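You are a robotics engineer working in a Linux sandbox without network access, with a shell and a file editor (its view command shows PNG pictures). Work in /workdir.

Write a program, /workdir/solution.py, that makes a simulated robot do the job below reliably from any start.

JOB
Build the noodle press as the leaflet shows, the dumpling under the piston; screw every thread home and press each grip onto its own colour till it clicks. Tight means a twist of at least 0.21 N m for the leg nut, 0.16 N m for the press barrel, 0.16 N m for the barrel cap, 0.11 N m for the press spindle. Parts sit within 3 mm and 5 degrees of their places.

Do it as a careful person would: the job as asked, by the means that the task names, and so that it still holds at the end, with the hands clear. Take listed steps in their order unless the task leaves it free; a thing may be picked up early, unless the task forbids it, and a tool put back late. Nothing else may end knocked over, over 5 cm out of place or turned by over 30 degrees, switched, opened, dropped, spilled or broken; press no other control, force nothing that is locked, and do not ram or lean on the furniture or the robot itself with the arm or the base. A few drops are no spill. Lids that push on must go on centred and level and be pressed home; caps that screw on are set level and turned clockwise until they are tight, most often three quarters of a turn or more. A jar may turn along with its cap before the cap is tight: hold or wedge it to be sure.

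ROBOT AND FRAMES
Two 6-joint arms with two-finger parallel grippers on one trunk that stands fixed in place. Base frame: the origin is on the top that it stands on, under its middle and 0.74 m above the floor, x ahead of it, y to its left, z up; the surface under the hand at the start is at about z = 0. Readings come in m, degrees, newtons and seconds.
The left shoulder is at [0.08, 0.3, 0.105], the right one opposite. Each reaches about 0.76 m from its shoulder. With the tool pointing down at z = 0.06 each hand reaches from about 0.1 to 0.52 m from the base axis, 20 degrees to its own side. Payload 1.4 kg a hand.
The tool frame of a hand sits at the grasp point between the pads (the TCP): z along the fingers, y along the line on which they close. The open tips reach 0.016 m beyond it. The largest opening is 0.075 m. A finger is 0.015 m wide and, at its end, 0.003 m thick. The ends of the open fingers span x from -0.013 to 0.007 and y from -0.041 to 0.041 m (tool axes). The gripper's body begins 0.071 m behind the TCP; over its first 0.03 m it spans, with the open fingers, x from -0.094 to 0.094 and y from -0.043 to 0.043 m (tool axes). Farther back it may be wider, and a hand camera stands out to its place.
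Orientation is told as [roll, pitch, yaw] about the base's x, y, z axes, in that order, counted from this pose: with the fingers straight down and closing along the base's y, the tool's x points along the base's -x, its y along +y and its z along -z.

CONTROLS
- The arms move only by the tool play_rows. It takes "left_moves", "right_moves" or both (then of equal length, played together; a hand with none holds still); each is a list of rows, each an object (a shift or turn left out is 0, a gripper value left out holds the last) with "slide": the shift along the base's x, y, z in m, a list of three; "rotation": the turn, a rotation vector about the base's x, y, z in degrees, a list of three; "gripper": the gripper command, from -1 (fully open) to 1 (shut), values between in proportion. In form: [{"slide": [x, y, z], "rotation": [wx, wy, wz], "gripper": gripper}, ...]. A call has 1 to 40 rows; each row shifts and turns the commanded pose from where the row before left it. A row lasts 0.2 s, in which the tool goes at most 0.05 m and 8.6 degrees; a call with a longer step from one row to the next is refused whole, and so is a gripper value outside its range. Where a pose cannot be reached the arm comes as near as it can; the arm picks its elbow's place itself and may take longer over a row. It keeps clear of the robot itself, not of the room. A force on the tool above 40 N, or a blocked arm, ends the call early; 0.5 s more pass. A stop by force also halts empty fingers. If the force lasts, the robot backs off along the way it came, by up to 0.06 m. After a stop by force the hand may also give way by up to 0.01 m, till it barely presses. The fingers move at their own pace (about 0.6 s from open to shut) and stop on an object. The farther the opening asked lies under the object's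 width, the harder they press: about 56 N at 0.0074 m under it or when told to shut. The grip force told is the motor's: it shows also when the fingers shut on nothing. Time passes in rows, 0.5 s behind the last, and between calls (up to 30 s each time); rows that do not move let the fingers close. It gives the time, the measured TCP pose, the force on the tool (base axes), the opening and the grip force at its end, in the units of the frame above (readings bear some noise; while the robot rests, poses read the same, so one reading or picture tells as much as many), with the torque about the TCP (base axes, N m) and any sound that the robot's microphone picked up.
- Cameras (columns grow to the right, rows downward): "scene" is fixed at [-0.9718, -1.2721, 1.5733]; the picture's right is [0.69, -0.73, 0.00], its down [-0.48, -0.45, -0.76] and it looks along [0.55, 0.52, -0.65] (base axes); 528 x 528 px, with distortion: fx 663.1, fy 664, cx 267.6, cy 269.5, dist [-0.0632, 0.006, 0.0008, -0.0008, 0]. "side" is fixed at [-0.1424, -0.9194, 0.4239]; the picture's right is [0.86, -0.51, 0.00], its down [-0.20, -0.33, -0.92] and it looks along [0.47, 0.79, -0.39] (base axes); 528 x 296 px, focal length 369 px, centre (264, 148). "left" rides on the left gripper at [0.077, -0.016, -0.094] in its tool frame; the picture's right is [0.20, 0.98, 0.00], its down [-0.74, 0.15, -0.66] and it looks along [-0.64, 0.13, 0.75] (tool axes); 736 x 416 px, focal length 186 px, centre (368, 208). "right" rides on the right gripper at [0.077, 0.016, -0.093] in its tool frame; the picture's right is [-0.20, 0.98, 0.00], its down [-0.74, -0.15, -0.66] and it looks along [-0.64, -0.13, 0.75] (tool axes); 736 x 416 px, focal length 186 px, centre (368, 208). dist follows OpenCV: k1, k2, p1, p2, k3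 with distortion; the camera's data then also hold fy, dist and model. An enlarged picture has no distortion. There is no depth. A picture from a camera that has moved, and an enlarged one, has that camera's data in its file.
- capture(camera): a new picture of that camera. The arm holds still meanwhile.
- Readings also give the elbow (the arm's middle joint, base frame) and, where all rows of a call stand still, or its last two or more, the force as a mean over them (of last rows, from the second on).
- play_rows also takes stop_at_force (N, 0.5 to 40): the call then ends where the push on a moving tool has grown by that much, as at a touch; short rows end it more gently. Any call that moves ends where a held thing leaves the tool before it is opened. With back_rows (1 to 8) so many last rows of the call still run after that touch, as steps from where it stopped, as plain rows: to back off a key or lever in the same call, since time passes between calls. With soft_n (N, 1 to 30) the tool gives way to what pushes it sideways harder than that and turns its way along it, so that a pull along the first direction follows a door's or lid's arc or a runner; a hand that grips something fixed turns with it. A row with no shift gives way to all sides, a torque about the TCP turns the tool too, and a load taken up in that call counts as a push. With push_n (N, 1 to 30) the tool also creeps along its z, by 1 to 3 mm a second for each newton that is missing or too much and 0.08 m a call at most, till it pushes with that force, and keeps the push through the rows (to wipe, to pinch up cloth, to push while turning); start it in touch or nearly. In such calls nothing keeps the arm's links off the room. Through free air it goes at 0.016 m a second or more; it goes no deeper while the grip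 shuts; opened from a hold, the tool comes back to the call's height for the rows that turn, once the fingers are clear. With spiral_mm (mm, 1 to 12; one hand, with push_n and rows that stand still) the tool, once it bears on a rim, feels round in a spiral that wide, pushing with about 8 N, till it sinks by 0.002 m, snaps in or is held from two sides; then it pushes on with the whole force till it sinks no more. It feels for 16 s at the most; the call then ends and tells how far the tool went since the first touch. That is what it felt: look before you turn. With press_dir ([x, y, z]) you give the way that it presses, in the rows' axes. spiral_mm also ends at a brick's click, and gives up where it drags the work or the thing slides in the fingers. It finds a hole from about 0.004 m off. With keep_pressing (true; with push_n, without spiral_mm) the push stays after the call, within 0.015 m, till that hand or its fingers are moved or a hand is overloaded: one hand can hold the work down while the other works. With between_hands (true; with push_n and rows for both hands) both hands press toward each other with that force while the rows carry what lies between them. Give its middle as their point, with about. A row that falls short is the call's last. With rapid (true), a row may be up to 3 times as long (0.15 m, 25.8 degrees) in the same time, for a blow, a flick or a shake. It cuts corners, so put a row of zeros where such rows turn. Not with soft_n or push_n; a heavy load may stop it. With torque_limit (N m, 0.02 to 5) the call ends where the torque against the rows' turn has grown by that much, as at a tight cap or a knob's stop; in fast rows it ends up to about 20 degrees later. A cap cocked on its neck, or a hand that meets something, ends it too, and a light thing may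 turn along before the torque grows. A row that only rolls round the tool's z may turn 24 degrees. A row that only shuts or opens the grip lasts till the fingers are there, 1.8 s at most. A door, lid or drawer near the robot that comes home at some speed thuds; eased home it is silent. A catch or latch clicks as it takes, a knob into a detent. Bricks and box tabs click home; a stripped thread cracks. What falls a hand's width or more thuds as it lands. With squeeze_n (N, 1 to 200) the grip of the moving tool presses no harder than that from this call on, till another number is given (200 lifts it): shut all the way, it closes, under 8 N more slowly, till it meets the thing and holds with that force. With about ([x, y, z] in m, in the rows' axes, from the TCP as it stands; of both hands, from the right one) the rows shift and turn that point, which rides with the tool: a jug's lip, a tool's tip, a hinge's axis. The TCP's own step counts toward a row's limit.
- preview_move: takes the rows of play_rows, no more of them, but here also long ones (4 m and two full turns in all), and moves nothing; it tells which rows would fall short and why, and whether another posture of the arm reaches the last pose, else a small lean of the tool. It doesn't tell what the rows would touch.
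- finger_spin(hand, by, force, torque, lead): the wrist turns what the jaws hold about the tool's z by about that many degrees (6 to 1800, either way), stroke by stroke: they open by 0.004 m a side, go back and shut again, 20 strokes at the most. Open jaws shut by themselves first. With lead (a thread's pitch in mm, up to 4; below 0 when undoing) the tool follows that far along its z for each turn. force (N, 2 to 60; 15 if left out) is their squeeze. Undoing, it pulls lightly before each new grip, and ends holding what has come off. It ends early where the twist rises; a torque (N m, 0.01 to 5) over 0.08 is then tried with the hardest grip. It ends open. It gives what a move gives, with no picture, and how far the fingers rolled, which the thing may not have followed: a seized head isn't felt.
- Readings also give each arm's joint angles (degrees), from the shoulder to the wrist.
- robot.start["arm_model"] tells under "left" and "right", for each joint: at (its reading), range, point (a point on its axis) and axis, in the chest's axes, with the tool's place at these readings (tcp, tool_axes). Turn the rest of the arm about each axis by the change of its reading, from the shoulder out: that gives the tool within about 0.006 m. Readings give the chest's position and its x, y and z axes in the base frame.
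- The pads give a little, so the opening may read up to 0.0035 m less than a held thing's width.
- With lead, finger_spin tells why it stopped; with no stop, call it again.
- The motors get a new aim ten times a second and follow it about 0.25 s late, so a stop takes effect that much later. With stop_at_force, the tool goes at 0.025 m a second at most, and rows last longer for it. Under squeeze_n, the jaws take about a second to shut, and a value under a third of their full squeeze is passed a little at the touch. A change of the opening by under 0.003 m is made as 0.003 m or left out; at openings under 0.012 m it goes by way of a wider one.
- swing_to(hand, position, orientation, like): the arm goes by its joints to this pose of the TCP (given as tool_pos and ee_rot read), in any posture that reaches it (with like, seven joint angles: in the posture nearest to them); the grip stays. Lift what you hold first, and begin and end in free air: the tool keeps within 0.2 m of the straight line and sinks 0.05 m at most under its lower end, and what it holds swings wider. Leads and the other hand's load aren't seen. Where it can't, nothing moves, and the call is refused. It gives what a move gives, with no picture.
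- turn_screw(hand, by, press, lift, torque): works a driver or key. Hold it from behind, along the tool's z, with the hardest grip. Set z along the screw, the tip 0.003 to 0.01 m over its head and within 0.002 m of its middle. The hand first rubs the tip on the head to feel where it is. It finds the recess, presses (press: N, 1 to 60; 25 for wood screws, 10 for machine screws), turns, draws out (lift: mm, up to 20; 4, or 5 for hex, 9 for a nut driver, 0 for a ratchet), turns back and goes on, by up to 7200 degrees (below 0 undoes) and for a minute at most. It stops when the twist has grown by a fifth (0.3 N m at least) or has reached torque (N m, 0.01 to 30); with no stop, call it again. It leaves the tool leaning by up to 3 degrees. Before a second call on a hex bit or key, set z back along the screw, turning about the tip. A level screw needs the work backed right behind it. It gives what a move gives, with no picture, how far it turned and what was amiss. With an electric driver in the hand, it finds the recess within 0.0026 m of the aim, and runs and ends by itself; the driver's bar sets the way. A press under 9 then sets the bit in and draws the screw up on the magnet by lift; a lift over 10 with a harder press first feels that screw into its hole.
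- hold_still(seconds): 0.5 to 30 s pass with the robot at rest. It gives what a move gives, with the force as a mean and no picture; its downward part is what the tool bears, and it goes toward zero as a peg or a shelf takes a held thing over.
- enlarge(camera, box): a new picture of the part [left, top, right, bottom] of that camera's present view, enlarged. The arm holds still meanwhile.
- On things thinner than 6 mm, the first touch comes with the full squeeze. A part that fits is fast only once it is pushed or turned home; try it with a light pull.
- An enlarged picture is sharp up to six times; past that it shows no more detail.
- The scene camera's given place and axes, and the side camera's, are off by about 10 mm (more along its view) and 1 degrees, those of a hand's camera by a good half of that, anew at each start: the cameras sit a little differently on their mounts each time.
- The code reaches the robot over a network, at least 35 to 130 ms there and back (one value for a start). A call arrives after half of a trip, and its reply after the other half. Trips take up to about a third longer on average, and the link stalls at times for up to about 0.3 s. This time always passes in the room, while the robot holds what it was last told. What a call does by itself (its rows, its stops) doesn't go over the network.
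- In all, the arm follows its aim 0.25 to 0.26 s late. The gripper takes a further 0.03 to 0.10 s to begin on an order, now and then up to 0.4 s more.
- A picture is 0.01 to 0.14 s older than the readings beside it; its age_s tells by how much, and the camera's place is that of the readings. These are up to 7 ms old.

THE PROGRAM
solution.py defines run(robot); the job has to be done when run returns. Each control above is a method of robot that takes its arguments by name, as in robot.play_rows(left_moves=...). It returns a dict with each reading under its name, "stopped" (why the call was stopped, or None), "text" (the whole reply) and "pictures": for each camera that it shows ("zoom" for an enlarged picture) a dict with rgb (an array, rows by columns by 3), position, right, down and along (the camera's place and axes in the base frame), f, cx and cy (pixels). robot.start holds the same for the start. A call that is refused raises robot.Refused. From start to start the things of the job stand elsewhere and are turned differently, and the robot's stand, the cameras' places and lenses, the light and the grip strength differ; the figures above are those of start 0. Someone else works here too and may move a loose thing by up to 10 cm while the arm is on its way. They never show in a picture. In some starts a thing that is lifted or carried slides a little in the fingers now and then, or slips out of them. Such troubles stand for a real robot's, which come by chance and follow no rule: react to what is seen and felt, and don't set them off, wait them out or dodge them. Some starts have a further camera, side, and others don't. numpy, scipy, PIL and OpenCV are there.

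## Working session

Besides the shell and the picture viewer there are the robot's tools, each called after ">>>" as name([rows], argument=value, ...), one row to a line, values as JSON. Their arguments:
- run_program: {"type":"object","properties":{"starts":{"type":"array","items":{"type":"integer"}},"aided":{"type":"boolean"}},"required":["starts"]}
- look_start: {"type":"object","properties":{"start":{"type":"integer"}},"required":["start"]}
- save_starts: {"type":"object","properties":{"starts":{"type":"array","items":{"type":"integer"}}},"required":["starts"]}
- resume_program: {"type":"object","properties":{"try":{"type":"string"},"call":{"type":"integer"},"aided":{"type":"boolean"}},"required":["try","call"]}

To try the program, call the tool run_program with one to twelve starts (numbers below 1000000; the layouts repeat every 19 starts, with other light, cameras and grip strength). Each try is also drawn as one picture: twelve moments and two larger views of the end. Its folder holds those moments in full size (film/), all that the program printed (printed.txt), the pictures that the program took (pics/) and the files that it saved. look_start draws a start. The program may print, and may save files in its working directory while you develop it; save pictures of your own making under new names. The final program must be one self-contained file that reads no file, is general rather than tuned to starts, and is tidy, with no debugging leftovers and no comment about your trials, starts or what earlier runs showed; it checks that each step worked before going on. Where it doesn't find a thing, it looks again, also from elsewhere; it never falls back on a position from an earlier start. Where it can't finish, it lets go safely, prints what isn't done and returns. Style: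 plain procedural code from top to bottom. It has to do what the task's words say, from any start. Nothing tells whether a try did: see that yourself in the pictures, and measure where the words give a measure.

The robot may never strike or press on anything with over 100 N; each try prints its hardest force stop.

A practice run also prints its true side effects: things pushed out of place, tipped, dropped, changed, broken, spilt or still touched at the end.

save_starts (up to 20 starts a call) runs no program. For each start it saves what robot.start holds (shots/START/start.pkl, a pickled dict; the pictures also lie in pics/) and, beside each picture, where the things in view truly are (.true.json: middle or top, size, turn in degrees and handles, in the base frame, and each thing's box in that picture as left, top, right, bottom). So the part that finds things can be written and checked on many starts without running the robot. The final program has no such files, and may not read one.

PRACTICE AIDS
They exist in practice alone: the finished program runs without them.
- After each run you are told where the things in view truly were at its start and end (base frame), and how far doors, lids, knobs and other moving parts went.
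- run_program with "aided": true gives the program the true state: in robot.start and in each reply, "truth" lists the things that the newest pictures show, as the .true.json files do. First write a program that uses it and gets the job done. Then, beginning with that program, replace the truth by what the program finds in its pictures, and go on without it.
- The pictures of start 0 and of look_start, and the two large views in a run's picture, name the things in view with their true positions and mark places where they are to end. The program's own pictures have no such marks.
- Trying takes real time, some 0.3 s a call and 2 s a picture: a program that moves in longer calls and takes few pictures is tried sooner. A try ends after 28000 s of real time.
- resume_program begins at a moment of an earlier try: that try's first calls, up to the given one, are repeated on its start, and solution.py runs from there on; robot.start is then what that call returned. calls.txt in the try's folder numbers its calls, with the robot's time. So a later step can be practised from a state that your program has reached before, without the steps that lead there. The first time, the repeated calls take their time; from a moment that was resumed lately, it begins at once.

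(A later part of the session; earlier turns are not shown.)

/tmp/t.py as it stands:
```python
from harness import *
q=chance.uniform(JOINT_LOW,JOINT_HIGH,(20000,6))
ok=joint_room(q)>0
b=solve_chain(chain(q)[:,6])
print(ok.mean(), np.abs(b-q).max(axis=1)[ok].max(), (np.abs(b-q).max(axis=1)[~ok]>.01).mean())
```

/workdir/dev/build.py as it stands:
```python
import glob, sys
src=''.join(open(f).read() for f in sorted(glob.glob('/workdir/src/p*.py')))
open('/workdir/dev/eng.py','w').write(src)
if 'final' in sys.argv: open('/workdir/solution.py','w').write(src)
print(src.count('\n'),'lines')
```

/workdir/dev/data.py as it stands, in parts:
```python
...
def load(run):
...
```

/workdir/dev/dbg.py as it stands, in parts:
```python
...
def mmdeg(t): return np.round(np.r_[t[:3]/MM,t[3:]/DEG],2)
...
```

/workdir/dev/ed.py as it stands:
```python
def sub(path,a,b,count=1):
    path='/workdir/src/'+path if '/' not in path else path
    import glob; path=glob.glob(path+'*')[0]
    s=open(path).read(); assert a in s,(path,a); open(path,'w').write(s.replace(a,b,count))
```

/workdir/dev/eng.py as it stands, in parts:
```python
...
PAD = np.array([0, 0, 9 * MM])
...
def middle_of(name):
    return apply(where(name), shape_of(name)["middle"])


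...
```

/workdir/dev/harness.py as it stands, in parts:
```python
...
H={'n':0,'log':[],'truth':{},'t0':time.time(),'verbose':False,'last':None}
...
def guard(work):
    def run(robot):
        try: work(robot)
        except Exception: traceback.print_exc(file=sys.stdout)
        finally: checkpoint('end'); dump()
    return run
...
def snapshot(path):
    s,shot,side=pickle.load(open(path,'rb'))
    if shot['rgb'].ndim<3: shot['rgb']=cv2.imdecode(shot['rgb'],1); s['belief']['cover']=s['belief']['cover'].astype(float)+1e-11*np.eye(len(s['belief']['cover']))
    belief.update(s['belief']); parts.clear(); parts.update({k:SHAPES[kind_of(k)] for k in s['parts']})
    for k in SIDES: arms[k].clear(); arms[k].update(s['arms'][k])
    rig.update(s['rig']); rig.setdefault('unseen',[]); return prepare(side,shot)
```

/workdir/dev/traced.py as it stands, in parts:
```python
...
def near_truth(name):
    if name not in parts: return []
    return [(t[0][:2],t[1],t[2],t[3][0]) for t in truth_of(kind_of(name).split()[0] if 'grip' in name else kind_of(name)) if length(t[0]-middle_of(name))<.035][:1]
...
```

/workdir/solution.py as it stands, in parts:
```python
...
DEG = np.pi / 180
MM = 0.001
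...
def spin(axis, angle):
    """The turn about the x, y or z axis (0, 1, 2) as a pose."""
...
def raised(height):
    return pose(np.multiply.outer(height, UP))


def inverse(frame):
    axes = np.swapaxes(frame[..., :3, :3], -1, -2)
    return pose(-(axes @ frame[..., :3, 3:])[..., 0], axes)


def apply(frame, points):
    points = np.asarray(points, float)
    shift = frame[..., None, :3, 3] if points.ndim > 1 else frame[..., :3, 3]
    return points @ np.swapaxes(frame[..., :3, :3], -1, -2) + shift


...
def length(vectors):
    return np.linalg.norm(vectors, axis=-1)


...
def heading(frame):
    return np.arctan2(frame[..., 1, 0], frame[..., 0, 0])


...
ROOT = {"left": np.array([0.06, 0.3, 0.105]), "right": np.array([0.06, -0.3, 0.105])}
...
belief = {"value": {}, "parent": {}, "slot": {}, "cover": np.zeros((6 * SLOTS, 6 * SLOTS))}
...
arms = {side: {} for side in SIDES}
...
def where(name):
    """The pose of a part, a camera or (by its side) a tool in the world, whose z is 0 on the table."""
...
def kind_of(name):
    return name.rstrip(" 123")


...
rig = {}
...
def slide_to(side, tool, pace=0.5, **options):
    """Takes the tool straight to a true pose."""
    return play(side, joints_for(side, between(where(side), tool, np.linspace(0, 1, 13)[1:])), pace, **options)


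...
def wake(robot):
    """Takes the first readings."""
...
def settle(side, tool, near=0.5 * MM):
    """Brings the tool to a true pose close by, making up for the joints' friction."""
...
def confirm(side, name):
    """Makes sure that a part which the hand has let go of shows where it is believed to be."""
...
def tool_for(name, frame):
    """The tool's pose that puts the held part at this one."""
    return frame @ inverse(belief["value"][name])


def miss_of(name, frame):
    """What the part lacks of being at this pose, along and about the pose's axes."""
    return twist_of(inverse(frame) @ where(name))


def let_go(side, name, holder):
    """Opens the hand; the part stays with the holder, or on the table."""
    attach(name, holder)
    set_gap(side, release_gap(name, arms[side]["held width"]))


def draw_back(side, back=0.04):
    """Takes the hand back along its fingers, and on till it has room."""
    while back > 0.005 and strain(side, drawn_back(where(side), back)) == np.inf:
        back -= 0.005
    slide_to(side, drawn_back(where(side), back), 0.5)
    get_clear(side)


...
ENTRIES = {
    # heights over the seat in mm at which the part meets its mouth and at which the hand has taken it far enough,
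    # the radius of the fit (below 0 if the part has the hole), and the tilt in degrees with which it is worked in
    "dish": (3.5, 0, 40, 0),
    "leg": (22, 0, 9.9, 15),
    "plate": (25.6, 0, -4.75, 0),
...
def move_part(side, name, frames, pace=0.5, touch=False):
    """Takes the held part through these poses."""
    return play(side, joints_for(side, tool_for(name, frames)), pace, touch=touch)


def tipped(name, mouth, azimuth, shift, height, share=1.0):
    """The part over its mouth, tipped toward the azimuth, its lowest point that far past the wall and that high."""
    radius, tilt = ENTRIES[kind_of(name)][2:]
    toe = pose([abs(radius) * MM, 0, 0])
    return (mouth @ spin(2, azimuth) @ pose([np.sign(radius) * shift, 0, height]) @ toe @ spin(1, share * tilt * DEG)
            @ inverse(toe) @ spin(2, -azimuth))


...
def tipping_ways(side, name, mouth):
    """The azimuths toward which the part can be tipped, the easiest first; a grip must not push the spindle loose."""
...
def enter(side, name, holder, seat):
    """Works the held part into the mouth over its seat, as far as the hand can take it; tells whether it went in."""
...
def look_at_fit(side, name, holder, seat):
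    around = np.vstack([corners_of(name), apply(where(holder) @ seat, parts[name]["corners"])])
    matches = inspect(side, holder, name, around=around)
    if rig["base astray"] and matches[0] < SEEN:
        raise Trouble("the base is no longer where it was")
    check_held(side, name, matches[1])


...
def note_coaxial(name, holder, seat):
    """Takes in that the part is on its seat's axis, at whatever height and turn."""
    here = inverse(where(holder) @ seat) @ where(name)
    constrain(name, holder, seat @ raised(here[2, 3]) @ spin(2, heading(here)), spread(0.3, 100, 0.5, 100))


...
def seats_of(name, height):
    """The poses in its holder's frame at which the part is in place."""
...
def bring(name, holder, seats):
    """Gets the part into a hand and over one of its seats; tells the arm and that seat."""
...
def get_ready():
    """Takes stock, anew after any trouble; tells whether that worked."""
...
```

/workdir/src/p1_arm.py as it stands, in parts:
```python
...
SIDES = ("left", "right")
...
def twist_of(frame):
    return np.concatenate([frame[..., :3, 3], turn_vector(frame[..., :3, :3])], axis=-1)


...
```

```bash
cd /workdir && PYTHONPATH=dev:$PYTHONPATH python - <<'E'
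from ed import sub
sub('p1','''    return np.stack([swing, shoulder, elbow, pitch - shoulder - elbow, tilt, roll], axis=-1)
''','''    bend = (pitch - shoulder - elbow + 270 * DEG) % (2 * np.pi) - 270 * DEG
    return np.stack([swing, shoulder, elbow, bend, tilt, roll], axis=-1)
''')
E
python dev/build.py; PYTHONPATH=dev:$PYTHONPATH python /tmp/t.py
cat > dev/exp_tip.py <<'E'
import sys; sys.path.insert(0,'/workdir/dev')
from traced import *
import contextlib
def toe(name,mouth,az):
    r=abs(ENTRIES[kind_of(name)][2])*MM
    return ((apply(inverse(mouth@spin(2,az))@where(name)@spin(2,az-heading(inverse(mouth)@where(name))),[r,0,0])-[r,0,0])/MM).round(1)
def bench(name,holder,seats,dips,out):
    side,seat=eng.bring(name,holder,seats)
    height=ENTRIES[kind_of(name)][0]; radius,tilt=ENTRIES[kind_of(name)][2:]
    for k in range(18):
        mouth=where(holder)@seat@raised(height*MM)
        ways=tipping_ways(side,name,mouth)[:4]; az=ways[(k//3)%len(ways)]; dip=dips[k%3]*MM; aside=min(3.5,.5*abs(radius))*MM
        for h in (7*MM,2.5*MM): move_part(side,name,tipped(name,mouth,az,-aside,h))
        settle(side,tool_for(name,tipped(name,mouth,az,-aside,2.5*MM)),1*MM)
        move_part(side,name,tipped(name,mouth,az,-aside,-dip)); a=toe(name,mouth,az); fa=arms[side]['force'].round(); ta=near_truth(name)
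        move_part(side,name,tipped(name,mouth,az,5*MM,-dip),.08,touch=True); b=toe(name,mouth,az); fb=arms[side]['force'].round(); tb=near_truth(name)
        up=[tipped(name,mouth,az,4.5*MM,-dip-(1-s)*2*MM,s) for s in (.5,0)]
        move_part(side,name,np.array([*up,mouth@raised(-max(5*MM,dip+2.5*MM))]),.3,touch=True)
        m0=miss_of(name,mouth)[2]/MM
        eng.look_at_fit(side,name,holder,seat); mouth=where(holder)@seat@raised(height*MM); m=miss_of(name,mouth)[:3]/MM
        d=(mouth@spin(2,az))[:2,0]; r=(mouth[:3,3]-ROOT[side])[:2]; ang=(np.arctan2(d[1],d[0])-np.arctan2(r[1],r[0]))/DEG
        out.append('%s r%.2f dir%4.0f dip%.1f toe%s F%.0f z%s > %s F%.0f z%s end %s %s'%(name[:3],length(r),(ang+180)%360-180,dip/MM,a[[0,2]],fa[2],ta and round(ta[0][3]*1000),b[[0,2]],fb[2],tb and round(tb[0][3]*1000),m.round(1),'IN' if m[2]<-2.5 and length(m[:2])<2 else ''))
        slide_to(side,raised(8*MM-miss_of(name,mouth)[2])@where(side),.2); eng.look_at_fit(side,name,holder,seat)
    return side,seat
def run(robot):
    out=[]
    def work(robot):
        H['last']=robot.start; H['truth']=robot.start.get('truth',[]); H['show']=1
        wake(robot); eng.get_ready()
        seats=seats_of('leg 1',14); x=(where('base')@seats)[:,0,3]; seats=seats[x>x.max()-.001]
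        side,seat=bench('leg 1','base',seats,(2.2,3.4,4.6),out)
        assert eng.enter(side,'leg 1','base',seat)
        let_go(side,'leg 1','base'); note_coaxial('leg 1','base',seat); draw_back(side); confirm(side,'leg 1'); rig['done']['leg 1']=belief['value']['leg 1']
        bench('nut 1','leg 1',seats_of('nut 1',80.4),(.83,1.6,2.4),out)
    with open('trace.txt','w',buffering=1) as f, contextlib.redirect_stdout(f):
        guard(work)(robot)
    open('bench.txt','w').write('\n'.join(out))
    print(len(out))
E
cp dev/exp_tip.py solution.py
```

```text
2900 lines
0.771 1.021405182655144e-14 0.8438864628820961
```

>>> run_program(starts=[213,146,203], aided=true)

```text
start 213: the program ran to its end; ended at 621 s after 495 calls; force stops 0; side effects: np nut2 is still touched; picture: runs/110_start213/film.png
truly, at the start (base frame, m): press base middle [0.341, -0.137, 0.018], turned -85.0 degrees; noodle dish middle [0.337, 0.381, 0.014], turned 35.0 degrees; press leg middle [0.43, -0.305, 0.054], turned -94.0 degrees; press leg middle [0.427, -0.355, 0.054], turned -94.0 degrees; press leg middle [0.424, -0.405, 0.054], turned -94.0 degrees; press top plate middle [0.286, 0.081, 0.009], turned 95.0 degrees; noodle die middle [0.176, -0.429, 0.008], turned -28.0 degrees; rice dumpling middle [0.55, 0.286, 0.018], turned -144.0 degrees; press piston middle [0.167, -0.337, 0.015], turned -21.0 degrees; leg nut middle [0.165, -0.158, 0.007], turned -106.0 degrees; leg nut middle [0.155, -0.544, 0.007], turned 112.0 degrees; leg nut middle [0.244, -0.34, 0.007], turned -13.0 degrees; press barrel middle [0.564, 0.189, 0.039], turned 46.0 degrees; barrel cap middle [0.311, -0.65, 0.014], turned -116.0 degrees; press spindle middle [0.42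, -0.465, 0.046], turned -4.0 degrees; red spindle grip middle [0.526, -0.526, 0.011], turned -40.0 degrees
truly, at the end (base frame, m): press base middle [0.341, -0.137, 0.018], turned -85.0 degrees; noodle dish middle [0.337, 0.381, 0.014], turned 35.0 degrees; press leg middle [0.421, -0.13, 0.062], turned -85.0 degrees; press leg middle [0.427, -0.355, 0.054], turned -94.0 degrees; press leg middle [0.424, -0.405, 0.054], turned -94.0 degrees; press top plate middle [0.286, 0.081, 0.009], turned 95.0 degrees; noodle die middle [0.176, -0.429, 0.008], turned -28.0 degrees; rice dumpling middle [0.55, 0.286, 0.018], turned -144.0 degrees; press piston middle [0.167, -0.337, 0.015], turned -21.0 degrees; leg nut middle [0.419, -0.132, 0.127], turned 2.0 degrees; press barrel middle [0.564, 0.189, 0.039], turned 46.0 degrees; barrel cap middle [0.311, -0.65, 0.014], turned -116.0 degrees; press spindle middle [0.42, -0.465, 0.046], turned -4.0 degrees; red spindle grip middle [0.526, -0.526, 0.011], turned -40.0 degrees; green spindle grip middle [0.332, -0.437, 0.011], turned 151.0 degrees; leaflet middle [0.598, -0.24, 0.133], turned -89.0 degrees
36

start 146: the program ran to its end; ended at 613 s after 510 calls; force stops 0; side effects: np nut1 is still touched; picture: runs/110_start146/film.png
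truly, at the start (base frame, m): press base middle [0.41, 0.203, 0.018], turned 2.0 degrees; noodle dish middle [0.098, 0.457, 0.014], turned -113.0 degrees; press leg middle [0.492, 0.044, 0.054], turned -108.0 degrees; press leg middle [0.476, -0.003, 0.054], turned -108.0 degrees; press leg middle [0.46, -0.051, 0.054], turned -108.0 degrees; press top plate middle [0.345, 0.42, 0.009], turned -90.0 degrees; noodle die middle [0.197, 0.111, 0.008], turned -75.0 degrees; rice dumpling middle [0.315, 0.58, 0.018], turned -165.0 degrees; press piston middle [0.281, -0.081, 0.015], turned -49.0 degrees; leg nut middle [0.461, -0.217, 0.007], turned -82.0 degrees; leg nut middle [0.193, 0.251, 0.007], turned -65.0 degrees; leg nut middle [0.368, 0.0, 0.007], turned -144.0 degrees; press barrel middle [0.5, 0.609, 0.039], turned 149.0 degrees; barrel cap middle [0.193, -0.284, 0.014], turned -89.0 degrees; press spindle middle [0.441, -0.107, 0.046], turned -18.0 degrees; red spindle grip middle [0.275, 0.123, 0.011], turned -4.0 degrees
truly, at the end (base frame, m): press base middle [0.41, 0.203, 0.018], turned 2.0 degrees; noodle dish middle [0.098, 0.457, 0.014], turned -113.0 degrees; press leg middle [0.48, 0.165, 0.062], turned -118.0 degrees; press leg middle [0.476, -0.003, 0.054], turned -108.0 degrees; press leg middle [0.46, -0.051, 0.054], turned -108.0 degrees; press top plate middle [0.345, 0.42, 0.009], turned -90.0 degrees; noodle die middle [0.197, 0.111, 0.008], turned -75.0 degrees; rice dumpling middle [0.315, 0.58, 0.018], turned -165.0 degrees; press piston middle [0.281, -0.081, 0.015], turned -49.0 degrees; leg nut middle [0.481, 0.163, 0.127], turned -105.0 degrees; leg nut middle [0.368, 0.0, 0.007], turned -144.0 degrees; press barrel middle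 [0.5, 0.609, 0.039], turned 149.0 degrees; barrel cap middle [0.193, -0.284, 0.014], turned -89.0 degrees; press spindle middle [0.441, -0.107, 0.046], turned -18.0 degrees; red spindle grip middle [0.275, 0.123, 0.011], turned -4.0 degrees; green spindle grip middle [0.264, -0.166, 0.011], turned -95.0 degrees
36

start 203: the program ran to its end; ended at 427 s after 335 calls; force stops 0; side effects: np leg0 is still touched; picture: runs/110_start203/film.png
truly, at the start (base frame, m): press base middle [0.41, 0.203, 0.018], turned 2.0 degrees; noodle dish middle [0.098, 0.457, 0.014], turned -113.0 degrees; press leg middle [0.492, 0.044, 0.054], turned -108.0 degrees; press leg middle [0.476, -0.003, 0.054], turned -108.0 degrees; press leg middle [0.46, -0.051, 0.054], turned -108.0 degrees; press top plate middle [0.345, 0.42, 0.009], turned -90.0 degrees; noodle die middle [0.197, 0.111, 0.008], turned -75.0 degrees; rice dumpling middle [0.315, 0.58, 0.018], turned -165.0 degrees; press piston middle [0.281, -0.081, 0.015], turned -49.0 degrees; leg nut middle [0.461, -0.217, 0.007], turned -82.0 degrees; leg nut middle [0.193, 0.251, 0.007], turned -65.0 degrees; leg nut middle [0.368, 0.0, 0.007], turned -144.0 degrees; press barrel middle [0.5, 0.609, 0.039], turned 149.0 degrees; barrel cap middle [0.193, -0.284, 0.014], turned -89.0 degrees; press spindle middle [0.441, -0.107, 0.046], turned -18.0 degrees; red spindle grip middle [0.275, 0.123, 0.011], turned -4.0 degrees
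truly, at the end (base frame, m): press base middle [0.41, 0.203, 0.018], turned 2.0 degrees; noodle dish middle [0.098, 0.457, 0.014], turned -113.0 degrees; press leg middle [0.481, 0.169, 0.118], turned -120.0 degrees; press leg middle [0.476, -0.003, 0.054], turned -108.0 degrees; press leg middle [0.46, -0.051, 0.054], turned -108.0 degrees; press top plate middle [0.345, 0.42, 0.009], turned -90.0 degrees; noodle die middle [0.197, 0.111, 0.008], turned -75.0 degrees; rice dumpling middle [0.315, 0.58, 0.018], turned -165.0 degrees; press piston middle [0.281, -0.081, 0.015], turned -49.0 degrees; leg nut middle [0.461, -0.217, 0.007], turned -82.0 degrees; leg nut middle [0.193, 0.251, 0.007], turned -65.0 degrees; leg nut middle [0.368, 0.0, 0.007], turned -144.0 degrees; press barrel middle [0.5, 0.609, 0.039], turned 149.0 degrees; barrel cap middle [0.193, -0.284, 0.014], turned -89.0 degrees; press spindle middle [0.441, -0.108, 0.046], turned -18.0 degrees; red spindle grip middle [0.275, 0.123, 0.011], turned -4.0 degrees
18
```

```bash
cd /workdir && cp dev/sol_108.py solution.py; for d in runs/110_*; do echo $d; cat $d/bench.txt | sed 's/  */ /g;s/\[ /[/g'; echo; grep -A8 Traceback $d/trace.txt | tail -3; done
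```

```text
runs/110_start146
leg r0.43 dir-144 dip2.2 toe[-4.1 -1.1] F-1 z34 > [-0.1 0. ] F-1 z34 end [4.3 -0. 0.6] 
leg r0.43 dir-144 dip3.4 toe[-3.6 -1.5] F4 z34 > [0.4 -2. ] F-0 z33 end [4.7 1.7 0. ] 
leg r0.43 dir-144 dip4.6 toe[-6. -1.4] F4 z34 > [-2.7 -1.4] F2 z34 end [0.4 0.5 -5.6] IN
leg r0.43 dir 126 dip2.2 toe[-4.4 -1.6] F4 z34 > [0.4 -0.4] F-0 z34 end [1.6 2.6 -0.2] 
leg r0.43 dir 126 dip3.4 toe[-2.8 -1.7] F0 z34 > [0.3 -2.1] F-0 z33 end [4.1 2.2 -0.2] 
leg r0.44 dir 126 dip4.6 toe[-4.7 -2.6] F7 z34 > [-0.4 -2.4] F-3 z33 end [1.1 0.3 -5.3] IN
leg r0.44 dir -54 dip2.2 toe[-4.3 -1.7] F1 z34 > [4.8 -0.6] F-2 z36 end [5.1 -1.7 0.2] 
leg r0.44 dir -54 dip3.4 toe[-3. -2.1] F4 z34 > [0.8 -2.1] F-3 z34 end [0.3 0.5 -7. ] IN
leg r0.44 dir -54 dip4.6 toe[-5.2 -2.4] F6 z34 > [0.7 -4.1] F-3 z33 end [0.4 0.5 -9.5] IN
leg r0.44 dir 36 dip2.2 toe[-1.3 -1. ] F0 z35 > [4.9 -0.3] F-4 z36 end [-0.6 2. 0.2] 
leg r0.44 dir 36 dip3.4 toe[-2.9 -2.4] F1 z34 > [6.1 -0.3] F-3 z36 end [2.2 2.2 0.2] 
leg r0.44 dir 36 dip4.6 toe[-4.3 -2.7] F3 z34 > [7. -1.8] F2 z35 end [8.5 3.5 0.3] 
leg r0.44 dir-144 dip2.2 toe[-3.1 -2. ] F2 z34 > [-0.3 0.1] F-1 z35 end [3.4 -0.7 0.1] 
leg r0.44 dir-144 dip3.4 toe[-3.7 -1.6] F0 z35 > [-0.5 -1.4] F-0 z34 end [5.6 -0.6 -0. ] 
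leg r0.44 dir-144 dip4.6 toe[-4.6 -2.9] F7 z34 > [-0.7 -2.9] F-1 z33 end [0.9 -0. -5. ] IN
leg r0.44 dir 126 dip2.2 toe[-3.3 -1.7] F0 z34 > [-0.2 -1.5] F-1 z34 end [0.6 2.1 0. ] 
leg r0.44 dir 126 dip3.4 toe[-3.5 -2. ] F1 z34 > [0.5 -1.9] F-0 z33 end [1.7 2.3 0.1] 
leg r0.44 dir 126 dip4.6 toe[-4. -2.6] F0 z34 > [-0.3 -2.7] F-2 z33 end [3.2 0.2 0.1] 
nut r0.43 dir 156 dip0.8 toe[1.5 -0.2] F0 z105 > [-5.2 1. ] F-1 z107 end [11.5 -0.5 -3.6] 
nut r0.43 dir 156 dip1.6 toe[1.2 -0.3] F2 z106 > [-3.6 0.2] F-2 z107 end [3.5 1. 0.2] 
nut r0.44 dir 157 dip2.4 toe[-0.5 1.1] F-2 z106 > [-4.9 -2. ] F-3 z104 end [1.1 0.8 -6.1] IN
nut r0.43 dir-174 dip0.8 toe[1.9 -0.2] F1 z106 > [-5.8 1.6] F-3 z109 end [11. 1. -3.7] 
nut r0.43 dir-174 dip1.6 toe[2.6 -0.6] F1 z108 > [-4.3 -0.6] F-2 z107 end [10.6 0.9 -2.9] 
nut r0.43 dir-174 dip2.4 toe[1.3 -1.7] F-2 z107 > [-5.4 -0.3] F-2 z109 end [12.7 1.3 -5.1] 
nut r0.43 dir 126 dip0.8 toe[1.4 -0.1] F2 z107 > [-4.6 0.4] F-2 z108 end [7.3 -4.7 -1.1] 
nut r0.43 dir 126 dip1.6 toe[1.5 -1.3] F3 z106 > [-3.7 -0.8] F-3 z107 end [6.4 -2. -0.6] 
nut r0.43 dir 126 dip2.4 toe[1.3 0.7] F-1 z108 > [-5.5 0.2] F-2 z107 end [8.8 -3.8 -0.8] 
nut r0.43 dir-143 dip0.8 toe[2. -0.8] F2 z106 > [-2.5 0.2] F-2 z107 end [6.4 4.8 -0.9] 
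nut r0.43 dir-144 dip1.6 toe[1.9 -1.3] F2 z105 > [-4. -1.1] F-1 z106 end [1.4 0.6 -5.2] IN
nut r0.43 dir-144 dip2.4 toe[0.7 -1.4] F3 z105 > [-3.8 -2.4] F-2 z105 end [3.2 0.8 -3.7] 
nut r0.43 dir 156 dip0.8 toe[2.1 0.5] F-1 z109 > [-4.2 1.4] F-2 z110 end [7. -2.3 -1.8] 
nut r0.43 dir 156 dip1.6 toe[2. 0.] F0 z108 > [-5.6 -0.7] F-2 z107 end [11.1 -0.9 -1.5] 
nut r0.43 dir 157 dip2.4 toe[0.3 -1.1] F1 z107 > [-5.2 -3.2] F-2 z105 end [2.6 0.6 -5.3] 
nut r0.43 dir-174 dip0.8 toe[0.4 1.8] F1 z111 > [-4.9 0.5] F-3 z109 end [6.1 1.7 -1.1] 
nut r0.43 dir-174 dip1.6 toe[1. -1.4] F1 z106 > [-5.5 -0.7] F-2 z107 end [12.4 -0.7 -3.6] 
nut r0.43 dir-174 dip2.4 toe[2.1 -1.9] F2 z106 > [-3.1 -0.9] F-2 z107 end [5.1 1.2 -0.5] 
runs/110_start203
leg r0.43 dir-144 dip2.2 toe[-3.4 -1.4] F0 z35 > [2.5 -1.5] F-0 z35 end [4.2 0.4 -2.6] 
leg r0.43 dir-144 dip3.4 toe[-4.4 -1.9] F0 z36 > [1.2 -2.2] F-0 z35 end [3.5 -0.3 -2.7] 
leg r0.43 dir-144 dip4.6 toe[-2.9 -4.1] F1 z34 > [0.2 -3.4] F-1 z34 end [3.8 0.5 -2.7] 
leg r0.43 dir 126 dip2.2 toe[-4.1 -0.9] F0 z37 > [3.3 -1.9] F-1 z36 end [3. 1. -2.8] 
leg r0.43 dir 126 dip3.4 toe[-3.1 -4.3] F-1 z34 > [2.6 -2.3] F-2 z35 end [0.7 0.3 -3.4] IN
leg r0.43 dir 126 dip4.6 toe[-3.4 -4.4] F0 z35 > [1. -3.4] F-0 z35 end [3.4 2.3 -2.5] 
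leg r0.43 dir -54 dip2.2 toe[-3.6 -1.9] F-0 z37 > [4.4 -2.2] F-2 z37 end [3.1 -4.1 -2.4] 
leg r0.43 dir -54 dip3.4 toe[-3.3 -2.4] F0 z37 > [4.8 -3.4] F-2 z36 end [4.3 -4.1 -2.5] 
leg r0.43 dir -54 dip4.6 toe[-4.5 -4.7] F4 z35 > [4.8 -3.9] F-2 z36 end [5. -3.1 -2.6] 
leg r0.43 dir 36 dip2.2 toe[-3. -1.9] F0 z37 > [3.4 -0.5] F-2 z40 end [-1.6 1.7 -2.7] 
leg r0.43 dir 36 dip3.4 toe[-3.6 -3.1] F-0 z37 > [4.2 -3.9] F-2 z37 end [2.3 3.3 -2.8] 
leg r0.43 dir 36 dip4.6 toe[-5. -4.9] F3 z35 > [5.2 -4.6] F-3 z36 end [5.1 4.2 -2.8] 
leg r0.43 dir-144 dip2.2 toe[-2.7 -2.6] F1 z35 > [4.2 -1.9] F-1 z36 end [2.2 -1.1 -2.7] 
leg r0.43 dir-144 dip3.4 toe[-3.6 -1.8] F1 z37 > [1.5 -1.4] F-1 z37 end [2.3 -1.1 -2.8] 
leg r0.43 dir-144 dip4.6 toe[-3.3 -3.1] F-0 z36 > [0.9 -2.3] F-0 z36 end [2.9 -0.1 -4.1] 
leg r0.43 dir 126 dip2.2 toe[-3.1 -1.2] F0 z38 > [5. -2.8] F-2 z36 end [2.3 1.2 -2.9] 
leg r0.43 dir 125 dip3.4 toe[-3.5 -1.9] F-0 z38 > [3.4 -3. ] F0 z36 end [0.7 -0.3 -4.2] IN
leg r0.43 dir 125 dip4.6 toe[-4. -3.] F-0 z37 > [1.3 -3.5] F-1 z35 end [2.4 0.4 -4.1] 
           ~~~~~~~~~^^^^^^^^^^^^^^^^^^^^^^^^^^
AssertionError
== [335] end  sim 427 real 486 (waiting 448)
runs/110_start213
leg r0.40 dir-156 dip2.2 toe[-3.9 -1.7] F0 z35 > [1.1 -1.1] F-1 z35 end [4.8 0.5 -3.2] 
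leg r0.40 dir-157 dip3.4 toe[-3.3 -3.1] F0 z35 > [0.8 -2.1] F-1 z35 end [3.4 0.9 -2.4] 
leg r0.40 dir-157 dip4.6 toe[-3.7 -4.4] F4 z34 > [-0.9 -2.7] F-1 z35 end [3.8 0.3 -3.1] 
leg r0.40 dir 113 dip2.2 toe[-3.4 -1.8] F1 z36 > [5.6 -1.9] F-1 z35 end [0.7 -0.1 -2.5] 
leg r0.40 dir 113 dip3.4 toe[-3.7 -2.8] F5 z36 > [-2. -2.3] F1 z36 end [0.1 1.5 -2.9] IN
leg r0.40 dir 113 dip4.6 toe[-3. -2.9] F-0 z36 > [-0.6 -2.5] F1 z35 end [0.6 1.7 -3. ] IN
leg r0.40 dir -67 dip2.2 toe[-3.7 -3. ] F-0 z37 > [3.1 -1.3] F-2 z39 end [-1. -4.5 -3.1] 
leg r0.40 dir -67 dip3.4 toe[-3.5 -3.3] F-1 z37 > [3.3 -3.1] F-1 z38 end [-0.4 -3.9 -3.3] 
leg r0.40 dir -67 dip4.6 toe[-1.6 -3.4] F0 z37 > [5.8 -4.1] F-2 z37 end [3.2 -5.4 -3.2] 
leg r0.40 dir 23 dip2.2 toe[-2.7 -2.5] F-2 z38 > [3.4 -2.7] F-3 z38 end [-0.3 2.7 -3.3] 
leg r0.40 dir 23 dip3.4 toe[-1.9 -2.3] F1 z37 > [3.8 -1.6] F-2 z39 end [-3.8 -0.4 -3.5] 
leg r0.40 dir 23 dip4.6 toe[-3.1 -5.1] F0 z35 > [3.5 -3.7] F-3 z37 end [2. 2.2 -3.5] 
leg r0.40 dir-157 dip2.2 toe[-3.5 -2.6] F-0 z36 > [4.9 -2.3] F-1 z36 end [1.6 -0. -2.8] IN
leg r0.40 dir-157 dip3.4 toe[-4. -3.1] F-0 z36 > [2.7 -2.9] F-1 z36 end [0.2 -1.5 -3.5] IN
leg r0.40 dir-157 dip4.6 toe[-3.3 -3.8] F4 z36 > [0.4 -3. ] F-0 z36 end [3.7 -0.7 -5.4] 
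leg r0.40 dir 113 dip2.2 toe[-3.3 -2.2] F-1 z36 > [4.1 -1.8] F-1 z36 end [1.2 1.2 -3. ] IN
leg r0.40 dir 113 dip3.4 toe[-3.5 -2.4] F0 z37 > [4.5 -3.4] F-0 z35 end [1.5 1.8 -3.5] 
leg r0.40 dir 113 dip4.6 toe[-3.5 -3.3] F6 z36 > [-0.8 -2.9] F1 z36 end [-0.7 2.7 -3.8] 
nut r0.40 dir 173 dip0.8 toe[2.2 -0.4] F-1 z107 > [-5.7 -0.1] F-0 z108 end [3.5 2.3 -0.5] 
nut r0.40 dir 173 dip1.6 toe[1.8 -1. ] F0 z106 > [-2.9 -2.9] F-1 z105 end [1.7 0.7 -6.5] IN
nut r0.40 dir 173 dip2.4 toe[0.2 -2.2] F1 z106 > [-4.5 -2.5] F-2 z105 end [2.9 1.1 -4.5] 
nut r0.40 dir 143 dip0.8 toe[2.5 -1.2] F2 z107 > [-4.5 0.1] F-3 z109 end [8.3 -1.1 -0.5] 
nut r0.40 dir 143 dip1.6 toe[1.5 -2.1] F5 z106 > [-4.6 -1.1] F-0 z107 end [3. 0.7 -4.5] 
nut r0.40 dir 143 dip2.4 toe[1.1 -0.3] F0 z108 > [-7.3 -1.1] F-2 z108 end [6.7 0.3 -1.4] 
nut r0.40 dir-157 dip0.8 toe[2.1 -0.6] F0 z106 > [-3.3 0.7] F-2 z108 end [6.2 5.3 -0.3] 
nut r0.40 dir-157 dip1.6 toe[2.1 -1.3] F1 z106 > [-3.7 -1.1] F-2 z106 end [6.5 4.2 0.3] 
nut r0.40 dir-157 dip2.4 toe[0.6 -1.1] F6 z105 > [-3.3 -1.3] F2 z105 end [1.8 0.9 -5.6] IN
nut r0.40 dir 113 dip0.8 toe[2.2 -0.4] F1 z107 > [-4.8 -0.3] F-3 z107 end [7.3 -4.6 -0.8] 
nut r0.40 dir 113 dip1.6 toe[1.6 -1.8] F3 z106 > [-3.9 -0.9] F-1 z107 end [1.9 -0.6 -3.1] 
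nut r0.40 dir 113 dip2.4 toe[1. -2.1] F4 z106 > [-3.2 -1.9] F-0 z106 end [0.9 -0.2 -5.4] IN
nut r0.40 dir 173 dip0.8 toe[1.9 -0.1] F-0 z108 > [-4.5 -1. ] F-1 z107 end [5.4 2.5 -0.9] 
nut r0.40 dir 173 dip1.6 toe[2.1 -2.1] F0 z105 > [-4.8 0.1] F-3 z108 end [6.5 2.8 -0.6] 
nut r0.40 dir 173 dip2.4 toe[2. -2.] F2 z105 > [-4.6 -2.1] F-1 z105 end [2.5 1.6 -5.4] 
nut r0.40 dir 143 dip0.8 toe[1.7 -0.8] F0 z108 > [-4. -0.6] F-3 z108 end [6.8 -0.1 -0.9] 
nut r0.40 dir 143 dip1.6 toe[3. -0.3] F1 z107 > [-5.1 -1.1] F-2 z107 end [9.8 -0.1 -1.1] 
nut r0.40 dir 143 dip2.4 toe[0.7 -1.9] F1 z106 > [-3.3 -1.6] F-1 z107 end [2. -0. -4.5] IN
```

```bash
cd /workdir; cat src/p4_sight.py; cat > /tmp/lh.py <<'E'
from harness import *
import glob
for run in sorted(glob.glob('/workdir/runs/110_*')):
    L={n:d for n,c,kw,d in pickle.load(open(run+'/log.pkl','rb'))}
    k=0
    for f in sorted(glob.glob(run+'/s0*.pkl')):
        n=int(f[-8:-4]); snapshot(f)
        if belief['parent'].get('leg 1') in SIDES and k<6:
            k+=1; side=belief['parent']['leg 1']
            T=[t for m in (n,n-1) for t in L[m].get('truth',[]) if t['name']=='press leg' and length(t['centre']-middle_of('leg 1'))<.03][:1]
            print(run[-3:],n,'pad',(apply(inverse(belief['value']['leg 1']),PAD)/MM).round(1),'leg z %.1f'%(where('leg 1')[2,3]/MM),'tool z %.1f'%(where(side)[2,3]/MM),'drift',mmdeg(twist_of(belief['value'][side+' drift'])).round(1)[:3],[t['foot_top_z'] for t in T])
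E
PYTHONPATH=dev:$PYTHONPATH python /tmp/lh.py
```

```text
# ---------------------------------------------------------------- fitting parts to pictures

EDGE_WAYS = 8


def hues(rgb):
    """For each pixel: how much redder than green, greener than blue and how bright it is."""
    red, green, blue = np.moveaxis(np.log(cv2.GaussianBlur(rgb, (0, 0), 0.8).astype(np.float32) + 6), -1, 0)
    return np.dstack([red - green, green - blue, (red + green + blue) / 3])


def colour_masks(rgb, table):
    warm, yellow, bright = np.moveaxis(hues(rgb) - table, -1, 0)
    red, green = (warm > 0.35) & (yellow < 0.08), warm < -0.3
    brown = (warm > 0.3) & (yellow < 1.3 * warm) & ~red
    brass = (yellow > 0.4) & ~brown & ~green
    strong = red | green | brown | brass
    dark = (bright < -0.7) & (yellow < 0) & ~strong
    return {"red": red, "green": green, "brown": brown, "brass": brass, "dark": dark, "warm": red | brown | brass,
            "pale": ((yellow < -0.08) | dark | (bright > 0.3)) & ~strong, "shiny": red | brown | brass | (bright < -1.2),
            "white": yellow < 0.035}


def edge_maps(edges, angle):
    """For each direction, the distance from every pixel to an edge that runs so."""
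    running_so = [edges & (np.cos(2 * (angle - way)) > 0.7) for way in np.arange(EDGE_WAYS) * np.pi / EDGE_WAYS]
    return np.minimum([cv2.distanceTransform((~one).astype(np.uint8), cv2.DIST_L2, 3) for one in running_so], 99)


def prepare(side, shot):
    """A picture with its colours and edges."""
    image = cv2.GaussianBlur(np.log(shot["rgb"].astype(np.float32) + 25), (0, 0), 0.8)
    dx, dy = (cv2.Sobel(image, cv2.CV_32F, *order, scale=1 / 8) for order in ((1, 0), (0, 1)))
    xx, xy, yy = ((a * b).mean(axis=2) for a, b in ((dx, dx), (dx, dy), (dy, dy)))
    strength, angle = np.sqrt(xx + yy), 0.5 * np.arctan2(2 * xy, xx - yy)
    faint = max(0.012, 2.5 * np.median(strength))
    gradient = [(1000 * strength * f(angle)).astype(np.int16) for f in (np.cos, np.sin)]
    edges = cv2.Canny(*gradient, 1000 * faint, 1500 * faint, L2gradient=True) > 0
    return {"side": side, "rgb": shot["rgb"], "image": image, "faint": faint, "edges": edges, "angle": angle,
            "distances": edge_maps(edges, angle), "masks": colour_masks(shot["rgb"], arms[side]["table"]),
            "f": shot["f"], "centre": np.array([shot["cx"], shot["cy"]]) - 0.5, "size": np.array(image.shape[1::-1])}


def pixels_of(picture, seen):
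    """Where points given in the camera's frame show."""
    return picture["f"] * seen[..., :2] / np.maximum(seen[..., 2:], 1e-3) + picture["centre"]


def inside(picture, pixels, border=3):
    return ((pixels > border) & (pixels < picture["size"] - 1 - border)).all(axis=-1)


def hidden_by_robot(eye, points):
    hidden = np.zeros(len(points), bool)
    for arm in SIDES:
        balls = arm_balls(arm, arms[arm]["joints"], arms[arm]["gap"])[2 * len(FINGER_BALLS):]
        hidden |= behind_balls(balls[length(balls[:, :3] - eye) > balls[:, 3] + 0.03], eye, points)
        for mirror in (1, -1):
            into = pose([0, -arms[arm]["gap"] / 2, 0]) @ np.diag([1, mirror, 1, 1]) @ inverse(where(arm))
            start = apply(into, eye)
            hidden |= behind_solid(FINGER, start, apply(into, points) - start, 0.995, 1.0 * MM)
    return hidden


def hidden_by_parts(eye, points, skip=()):
    hidden = np.zeros(len(points), bool)
    for name, model in parts.items():
        frame = where(name)
        ball = np.r_[apply(frame, model["middle"]), model["radius"]]
        behind = behind_balls(ball[None], eye, eye + 9 * (points - eye)) & ~hidden
        if name not in skip and behind.any():
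            hidden[behind] = behind_part(model, apply(inverse(frame), eye), apply(inverse(frame), points[behind]))
    return hidden


def soft_edges(samples, pixels):
    """Of the dumpling's edges only its outline and its flat ends show."""
    sides = ConvexHull(pixels).equations
    outermost = (pixels @ sides[:, :2].T + sides[:, 2]).max(axis=1) > -0.005 * np.ptp(pixels, axis=0).max()
    return outermost | (np.abs(samples[:, 2] - 18 * MM) > 17.9 * MM)


def squashed(name, samples):
    """The dumpling's edge samples as the fingers flatten it, if they hold it."""
    if belief["parent"][name] not in SIDES:
        return samples
    closing = belief["value"][name][1, :3]
    lost = 1 - min((arms[belief["parent"][name]]["gap"] + MM) / 0.042, 1)
    return samples - lost * np.outer((samples[:, :3] - parts[name]["middle"]) @ closing, np.r_[closing, 0, 0, 0])


def visible_edges(name, picture):
    frame, camera = where(name), where(picture["side"] + " camera")
    samples, numbers = outline(parts[name], apply(inverse(frame), camera[:3, 3]))
    points = apply(frame, samples[:, :3])
    pixels = pixels_of(picture, apply(inverse(camera), points))
    shown = inside(picture, pixels)
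    if name == "dumpling" and shown.any():
        shown &= soft_edges(samples, pixels)
        samples = squashed(name, samples)
    if shown.any():
        shown[shown] = ~(hidden_by_robot(camera[:3, 3], apply(frame, samples[shown, :3]))
                         | hidden_by_parts(camera[:3, 3], points[shown]))
    return samples[shown], np.unique(numbers[shown], return_inverse=True)[1]


def project_edges(picture, frame, samples):
    """The samples' pixels, normals, spacing, pixels a metre, and how they move along the normals with the pose."""
    seen, steps = apply(frame, samples[:, :3]), samples[:, 3:] @ frame[:3, :3].T
    slants, scale = seen[:, :2] / seen[:, 2:], picture["f"] / seen[:, 2]
    steps = (steps[:, :2] - slants * steps[:, 2:]) * scale[:, None]
    spacing = length(steps) + 1e-9
    normals = np.c_[-steps[:, 1], steps[:, 0]] / spacing[:, None]
    pushes = (np.c_[normals, -(normals * slants).sum(axis=1)] * scale[:, None]) @ frame[:3, :3]
    return pixels_of(picture, seen), normals, spacing, scale, np.c_[pushes, np.cross(samples[:, :3], pushes)]


def spots_of(picture, pixels):
    spots = np.clip(np.round(pixels).astype(int), 0, picture["size"] - 1)
    return spots[..., 1], spots[..., 0]


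def colour_distances(picture, name):
    """How far each pixel lies off the part's colour; pale steel mirrors the room, so any colour may be its own."""
    colour = shape_of(name)["colour"]
    if colour == "pale" and name != "dumpling":
        return np.zeros(picture["size"][::-1], np.float32)
    mask = picture["masks"][{"green": "green", "dark": "pale", "brass": "shiny", "pale": "white"}.get(colour, "warm")]
    return np.clip(cv2.distanceTransform((~mask).astype(np.uint8), cv2.DIST_L2, 3) - 2, 0, 99)


def edge_distances(picture, pixels, normals, off_colour):
    ways = np.round(np.arctan2(normals[:, 1], normals[:, 0]) * EDGE_WAYS / np.pi).astype(int) % EDGE_WAYS
    spots = spots_of(picture, pixels)
    return np.where(inside(picture, pixels, 0), picture["distances"][(ways, *spots)] + off_colour[spots], 99)


def nearest_edges(picture, pixels, normals, width):
    """The offset along each normal to the likeliest edge, and that edge's strength."""
    offsets = np.arange(-int(2.5 * width) - 3, int(2.5 * width) + 4)
    profiles = 0
    for aside in (-1.2, 0, 1.2):
        spots = (pixels + aside * normals[:, ::-1] * [1, -1])[:, None] + offsets[:, None] * normals[:, None]
        profiles = profiles + cv2.remap(picture["image"], spots.astype(np.float32), None, cv2.INTER_LINEAR,
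                                        borderMode=cv2.BORDER_REPLICATE) / 3
    slopes = np.sqrt((((profiles[:, 2:] - profiles[:, :-2]) / 2) ** 2).mean(axis=2))
    before, peak, after = slopes[:, :-2], slopes[:, 1:-1], slopes[:, 2:]
    real = (peak >= before) & (peak > after) & (peak > 0.7 * picture["faint"])
    scores = real * np.minimum(peak, 0.08) ** 0.7 * np.exp(-0.5 * (offsets[2:-2] / width) ** 2)
    best = np.arange(len(pixels)), scores.argmax(axis=1)
    shift = 0.5 * (before - after)[best] / np.minimum((before - 2 * peak + after)[best], -1e-9)
    return offsets[2:-2][best[1]] + np.clip(shift, -0.5, 0.5), (peak * real)[best]


def search_edges(picture, frame, samples, root, off_colour):
    """The pose, as a multiple of its spread, that lays most samples on edges."""
    samples = samples[::1 + len(samples) // 160]
    _, normals, spacing, scale, moves = project_edges(picture, frame, samples)
    weights = np.minimum(spacing, 6) / np.minimum(spacing, 6).sum()
    finest = max(1.0, 0.15 * MM * scale.mean())
    best, width = np.zeros(6), 1.5 * np.eye(6)
    for _ in range(12):
        reach = np.sqrt(weights @ length(moves @ root @ width) ** 2)
        if reach < finest:
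            break
        tries = best + np.vstack([np.zeros(6), chance.normal(size=(500, 6))]) @ width.T
        pixels = pixels_of(picture, apply(frame @ nudge(tries @ root.T), samples[:, :3]))
        near = max(finest, reach / 6)
        scores = 1 / (1 + (edge_distances(picture, pixels, normals, off_colour) / near) ** 2) @ weights
        scores -= 0.5 * (off_colour[spots_of(picture, pixels)] > near) @ weights + 0.004 * length(tries) ** 2
        elite = tries[np.argsort(-scores)[:20]]
        best = elite[0]
        width = np.linalg.cholesky(0.7 * np.cov(elite.T) + 0.08 * width @ width.T)
    return best


def fit(name, picture):
    """Fits a part's edges to the picture within its present doubt; None where too little of it shows."""
    camera = picture["side"] + " camera"
    samples, numbers = visible_edges(name, picture)
    if len(samples) < 20:
        return None
    frame, rows = inverse(where(camera)) @ where(name), relative_sensitivity(name, camera)
    if np.minimum(project_edges(picture, frame, samples)[2], 6).sum() < 50:
        return None
    blur, grain = np.array((0.4, 0.45) if name == "dumpling" else (0.05, 0.17)) * MM
    blur += 0.1 * length(frame[:3, 3]) / picture["f"]
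    floor = np.repeat([blur, blur / parts[name]["radius"]], 3)
    depth = np.r_[inverse(frame)[:3, 3] - parts[name]["middle"], 0, 0, 0] * 0.25 * MM / parts[name]["girth"]
    root = np.linalg.cholesky(rows @ belief["cover"] @ rows.T + np.diag(floor**2) + np.outer(depth, depth))
    off_colour = colour_distances(picture, name)
    found = np.r_[search_edges(picture, frame, samples, root, off_colour), np.zeros(numbers.max() + 1)]
    for width in (3.0, 2.2, 1.7, 1.3, 1.3):
        pixels, normals, spacing, scale, moves = project_edges(picture, frame @ nudge(root @ found[:6]), samples)
        near = max(1.0, grain * scale.mean())
        offsets, strengths = nearest_edges(picture, pixels, normals, width * near)
        strengths *= off_colour[spots_of(picture, pixels + offsets[:, None] * normals)] < near
        biases = np.eye(numbers.max() + 1)[numbers] * (0.15 * MM * scale + 0.1)[:, None]
        misses = offsets - biases @ found[6:]
        shown = np.minimum(spacing, 6) * inside(picture, pixels)
        weights = shown / 6 * np.minimum(strengths / 0.05, 1) / (1 + (misses / (0.5 * width * near)) ** 2) ** 2
        design = np.c_[moves @ root, biases]
        weighted = design.T * weights / (0.6 * near) ** 2
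        cover = np.linalg.inv(weighted @ design + np.eye(len(found)))
        found = cover @ weighted @ (misses + design @ found)
    match = shown @ ((strengths > picture["faint"]) & (np.abs(offsets) < 1.2 * near)) / (shown.sum() + 1e-9)
    match **= 1.5 if name == "dumpling" else 1
    return {"match": match, "surprise": length(found[:6]), "extent": shown.sum(), "change": root @ found[:6],
            "update": (rows, root, found[:6], cover[:6, :6])}


def best_fit(name, picture, tries=3):
    return max(filter(None, (fit(name, picture) for _ in range(tries))), key=lambda result: result["match"], default=None)


def fit_loosely(name, picture, deviations, turns=(np.eye(4),) * 3):
    """A fit that allows for the part, or the whole press, having shifted; "start" tells the belief that it needs."""
    value, cover, results = belief["value"][name], belief["cover"], []
    for turned_so in turns:
        belief["value"][name], belief["cover"] = turned_so @ value, cover.copy()
        loosen(name, deviations)
        if name in rig["done"] and parts[name]["radius"] > 0.03:
            loosen("base", spread(2.5, 0, 0, 1))
        result = fit(name, picture)
        results += [result | {"start": (belief["value"][name], belief["cover"])}] if result else []
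    belief["value"][name], belief["cover"] = value, cover
    return max(results, key=lambda result: result["match"], default=None)


def shifts_of(name):
    """How a part may have moved unseen on what holds it, each with the match under which that is suspected."""
    holder, angles = belief["parent"][name], np.linspace(-36, 36, 6) * DEG
    shifts = [(0.6, spread(2, 2, 2, 2) if holder else spread(3, 0.3, 0.3, 1.5))]
    if holder in SIDES:
        slid = np.array([4 * MM, 0.5 * MM, 4 * MM, 1 * DEG, 6 * DEG, 1 * DEG])
        shifts.append((0.8, slid, pose(PAD) @ spin(1, angles) @ pose(-PAD)))
    if holder is None and name in rig["last seen"]:
        shifts.append((0.65, spread(4, 4, 6, 4)))
    if holder == "cap":
        shifts.append((0.5, spread(0.5, 0.5, 0.5, 6), spin(2, 1.3 * angles)))
    return shifts


def sunken(name, change):
    """Whether that change would put a part deeper into what it goes on than it can be."""
    seats = [height for part, holder, height in STEPS if part == name and holder == belief["parent"][name]]
    return any((belief["value"][name] @ nudge(change))[2, 3] < (height - 4) * MM for height in seats)


def track(name, picture):
    """Corrects the belief by one part in one picture and tells how well it matched; None if it doesn't show."""
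    unsure = deviations_of(name, picture["side"] + " camera")[:3].max() > 2 * MM
    result = best_fit(name, picture, 4 if unsure else 1)
    if result is None:
        return None
    for suspect, *shift in shifts_of(name):
        if (result["match"] < suspect or result["surprise"] > 4.5) and result["extent"] > 150:
            loose = fit_loosely(name, picture, *shift)
            needed = result["match"] + (0.12 if result["surprise"] < 4.5 else -0.03)
            if loose and loose["match"] > max(needed, 0.5) and loose["extent"] > 0.7 * result["extent"]:
                result, (belief["value"][name], belief["cover"]) = loose, loose["start"]
    if name == "base":
        rig["base astray"] = result["match"] < 0.2 and result["extent"] > 300
    if result["surprise"] > 5.5 and result["match"] > 0.7 and result["extent"] > 300 and not sunken(name, result["change"]):
        doubt(name, np.abs(result["change"]) / 2)
        result = best_fit(name, picture) or result
    if result["surprise"] > 5.5 or sunken(name, result["change"]):
        return min(result["match"], 0.29)
    if result["match"] > (0.4 if result["extent"] > 200 else 0.6):
        absorb(*result["update"])
    return result["match"]


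def track_all(picture, first=()):
    """Tracks the named parts, then the others from the largest in the picture down."""
    eye = where(picture["side"] + " camera")[:3, 3]
    others = [name for name in parts if parts[name]["edges"] and name not in first]
    others.sort(key=lambda name: (name in ("leaflet", "rack"), length(middle_of(name) - eye) / parts[name]["radius"]))
    return {name: track(name, picture) for name in [*first, *others]}
146 117 pad [-0.4  0.9 52.4] leg z 5.9 tool z 66.7 drift [-0.5 -0.3 -0.1] [[0.006, 0.102]]
146 119 pad [-0.9  0.3 52.2] leg z 45.5 tool z 106.0 drift [-0.4 -0.5 -0.3] [[0.045, 0.141]]
146 122 pad [-0.7  0.5 51.9] leg z 49.5 tool z 109.8 drift [-0.1  0.1  0. ] [[0.049, 0.145]]
146 131 pad [-0.6  0.5 51.9] leg z 36.2 tool z 96.3 drift [-0.2  0.1 -0.1] [[0.036, 0.132]]
146 133 pad [-0.6  0.5 51.9] leg z 44.9 tool z 105.1 drift [-0.2  0.2 -0. ] [[0.043, 0.14]]
146 141 pad [-0.6  0.5 51.8] leg z 36.0 tool z 96.2 drift [-1.   0.6  0.1] [[0.036, 0.132]]
203 102 pad [-1.   0.5 50. ] leg z 5.2 tool z 63.6 drift [-0.4 -1.   0.1] [[0.006, 0.102]]
203 104 pad [-1.1  0.  49. ] leg z 46.0 tool z 103.3 drift [-0.3 -0.7 -0.1] [[0.046, 0.142]]
203 107 pad [-3.  -0.2 52.4] leg z 45.1 tool z 105.8 drift [-0.3 -0.1  0.3] [[0.047, 0.143]]
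203 113 pad [-4.  -0.3 52.7] leg z 33.3 tool z 93.9 drift [-0.3  0.   0.5] [[0.035, 0.132]]
203 115 pad [-3.7 -0.2 52.6] leg z 43.2 tool z 103.6 drift [0.1 0.1 0.8] [[0.044, 0.141]]
203 122 pad [-4.  -0.3 52.7] leg z 33.3 tool z 93.8 drift [-0.3 -0.   0.4] [[0.035, 0.132]]
213 116 pad [-0.1  0.8 51.1] leg z 6.2 tool z 66.0 drift [-0.1  0.   0.3] [[0.006, 0.102]]
213 118 pad [ 0.4  0.3 49.9] leg z 45.9 tool z 104.6 drift [ 0.  -0.   0.3] [[0.044, 0.141]]
213 121 pad [-3.4  1.  52.4] leg z 42.8 tool z 104.1 drift [-0.3  0.6 -0.1] [[0.044, 0.14]]
213 127 pad [-4.2  1.1 53.5] leg z 32.8 tool z 94.8 drift [-0.5 -0.4  0.7] [[0.035, 0.132]]
213 129 pad [-3.9  1.1 53. ] leg z 45.0 tool z 106.6 drift [-0.2 -0.4  0.8] [[0.047, 0.144]]
213 136 pad [-4.2  1.1 53.2] leg z 33.6 tool z 95.3 drift [-0.6 -0.4 -0.1] [[0.036, 0.132]]
```

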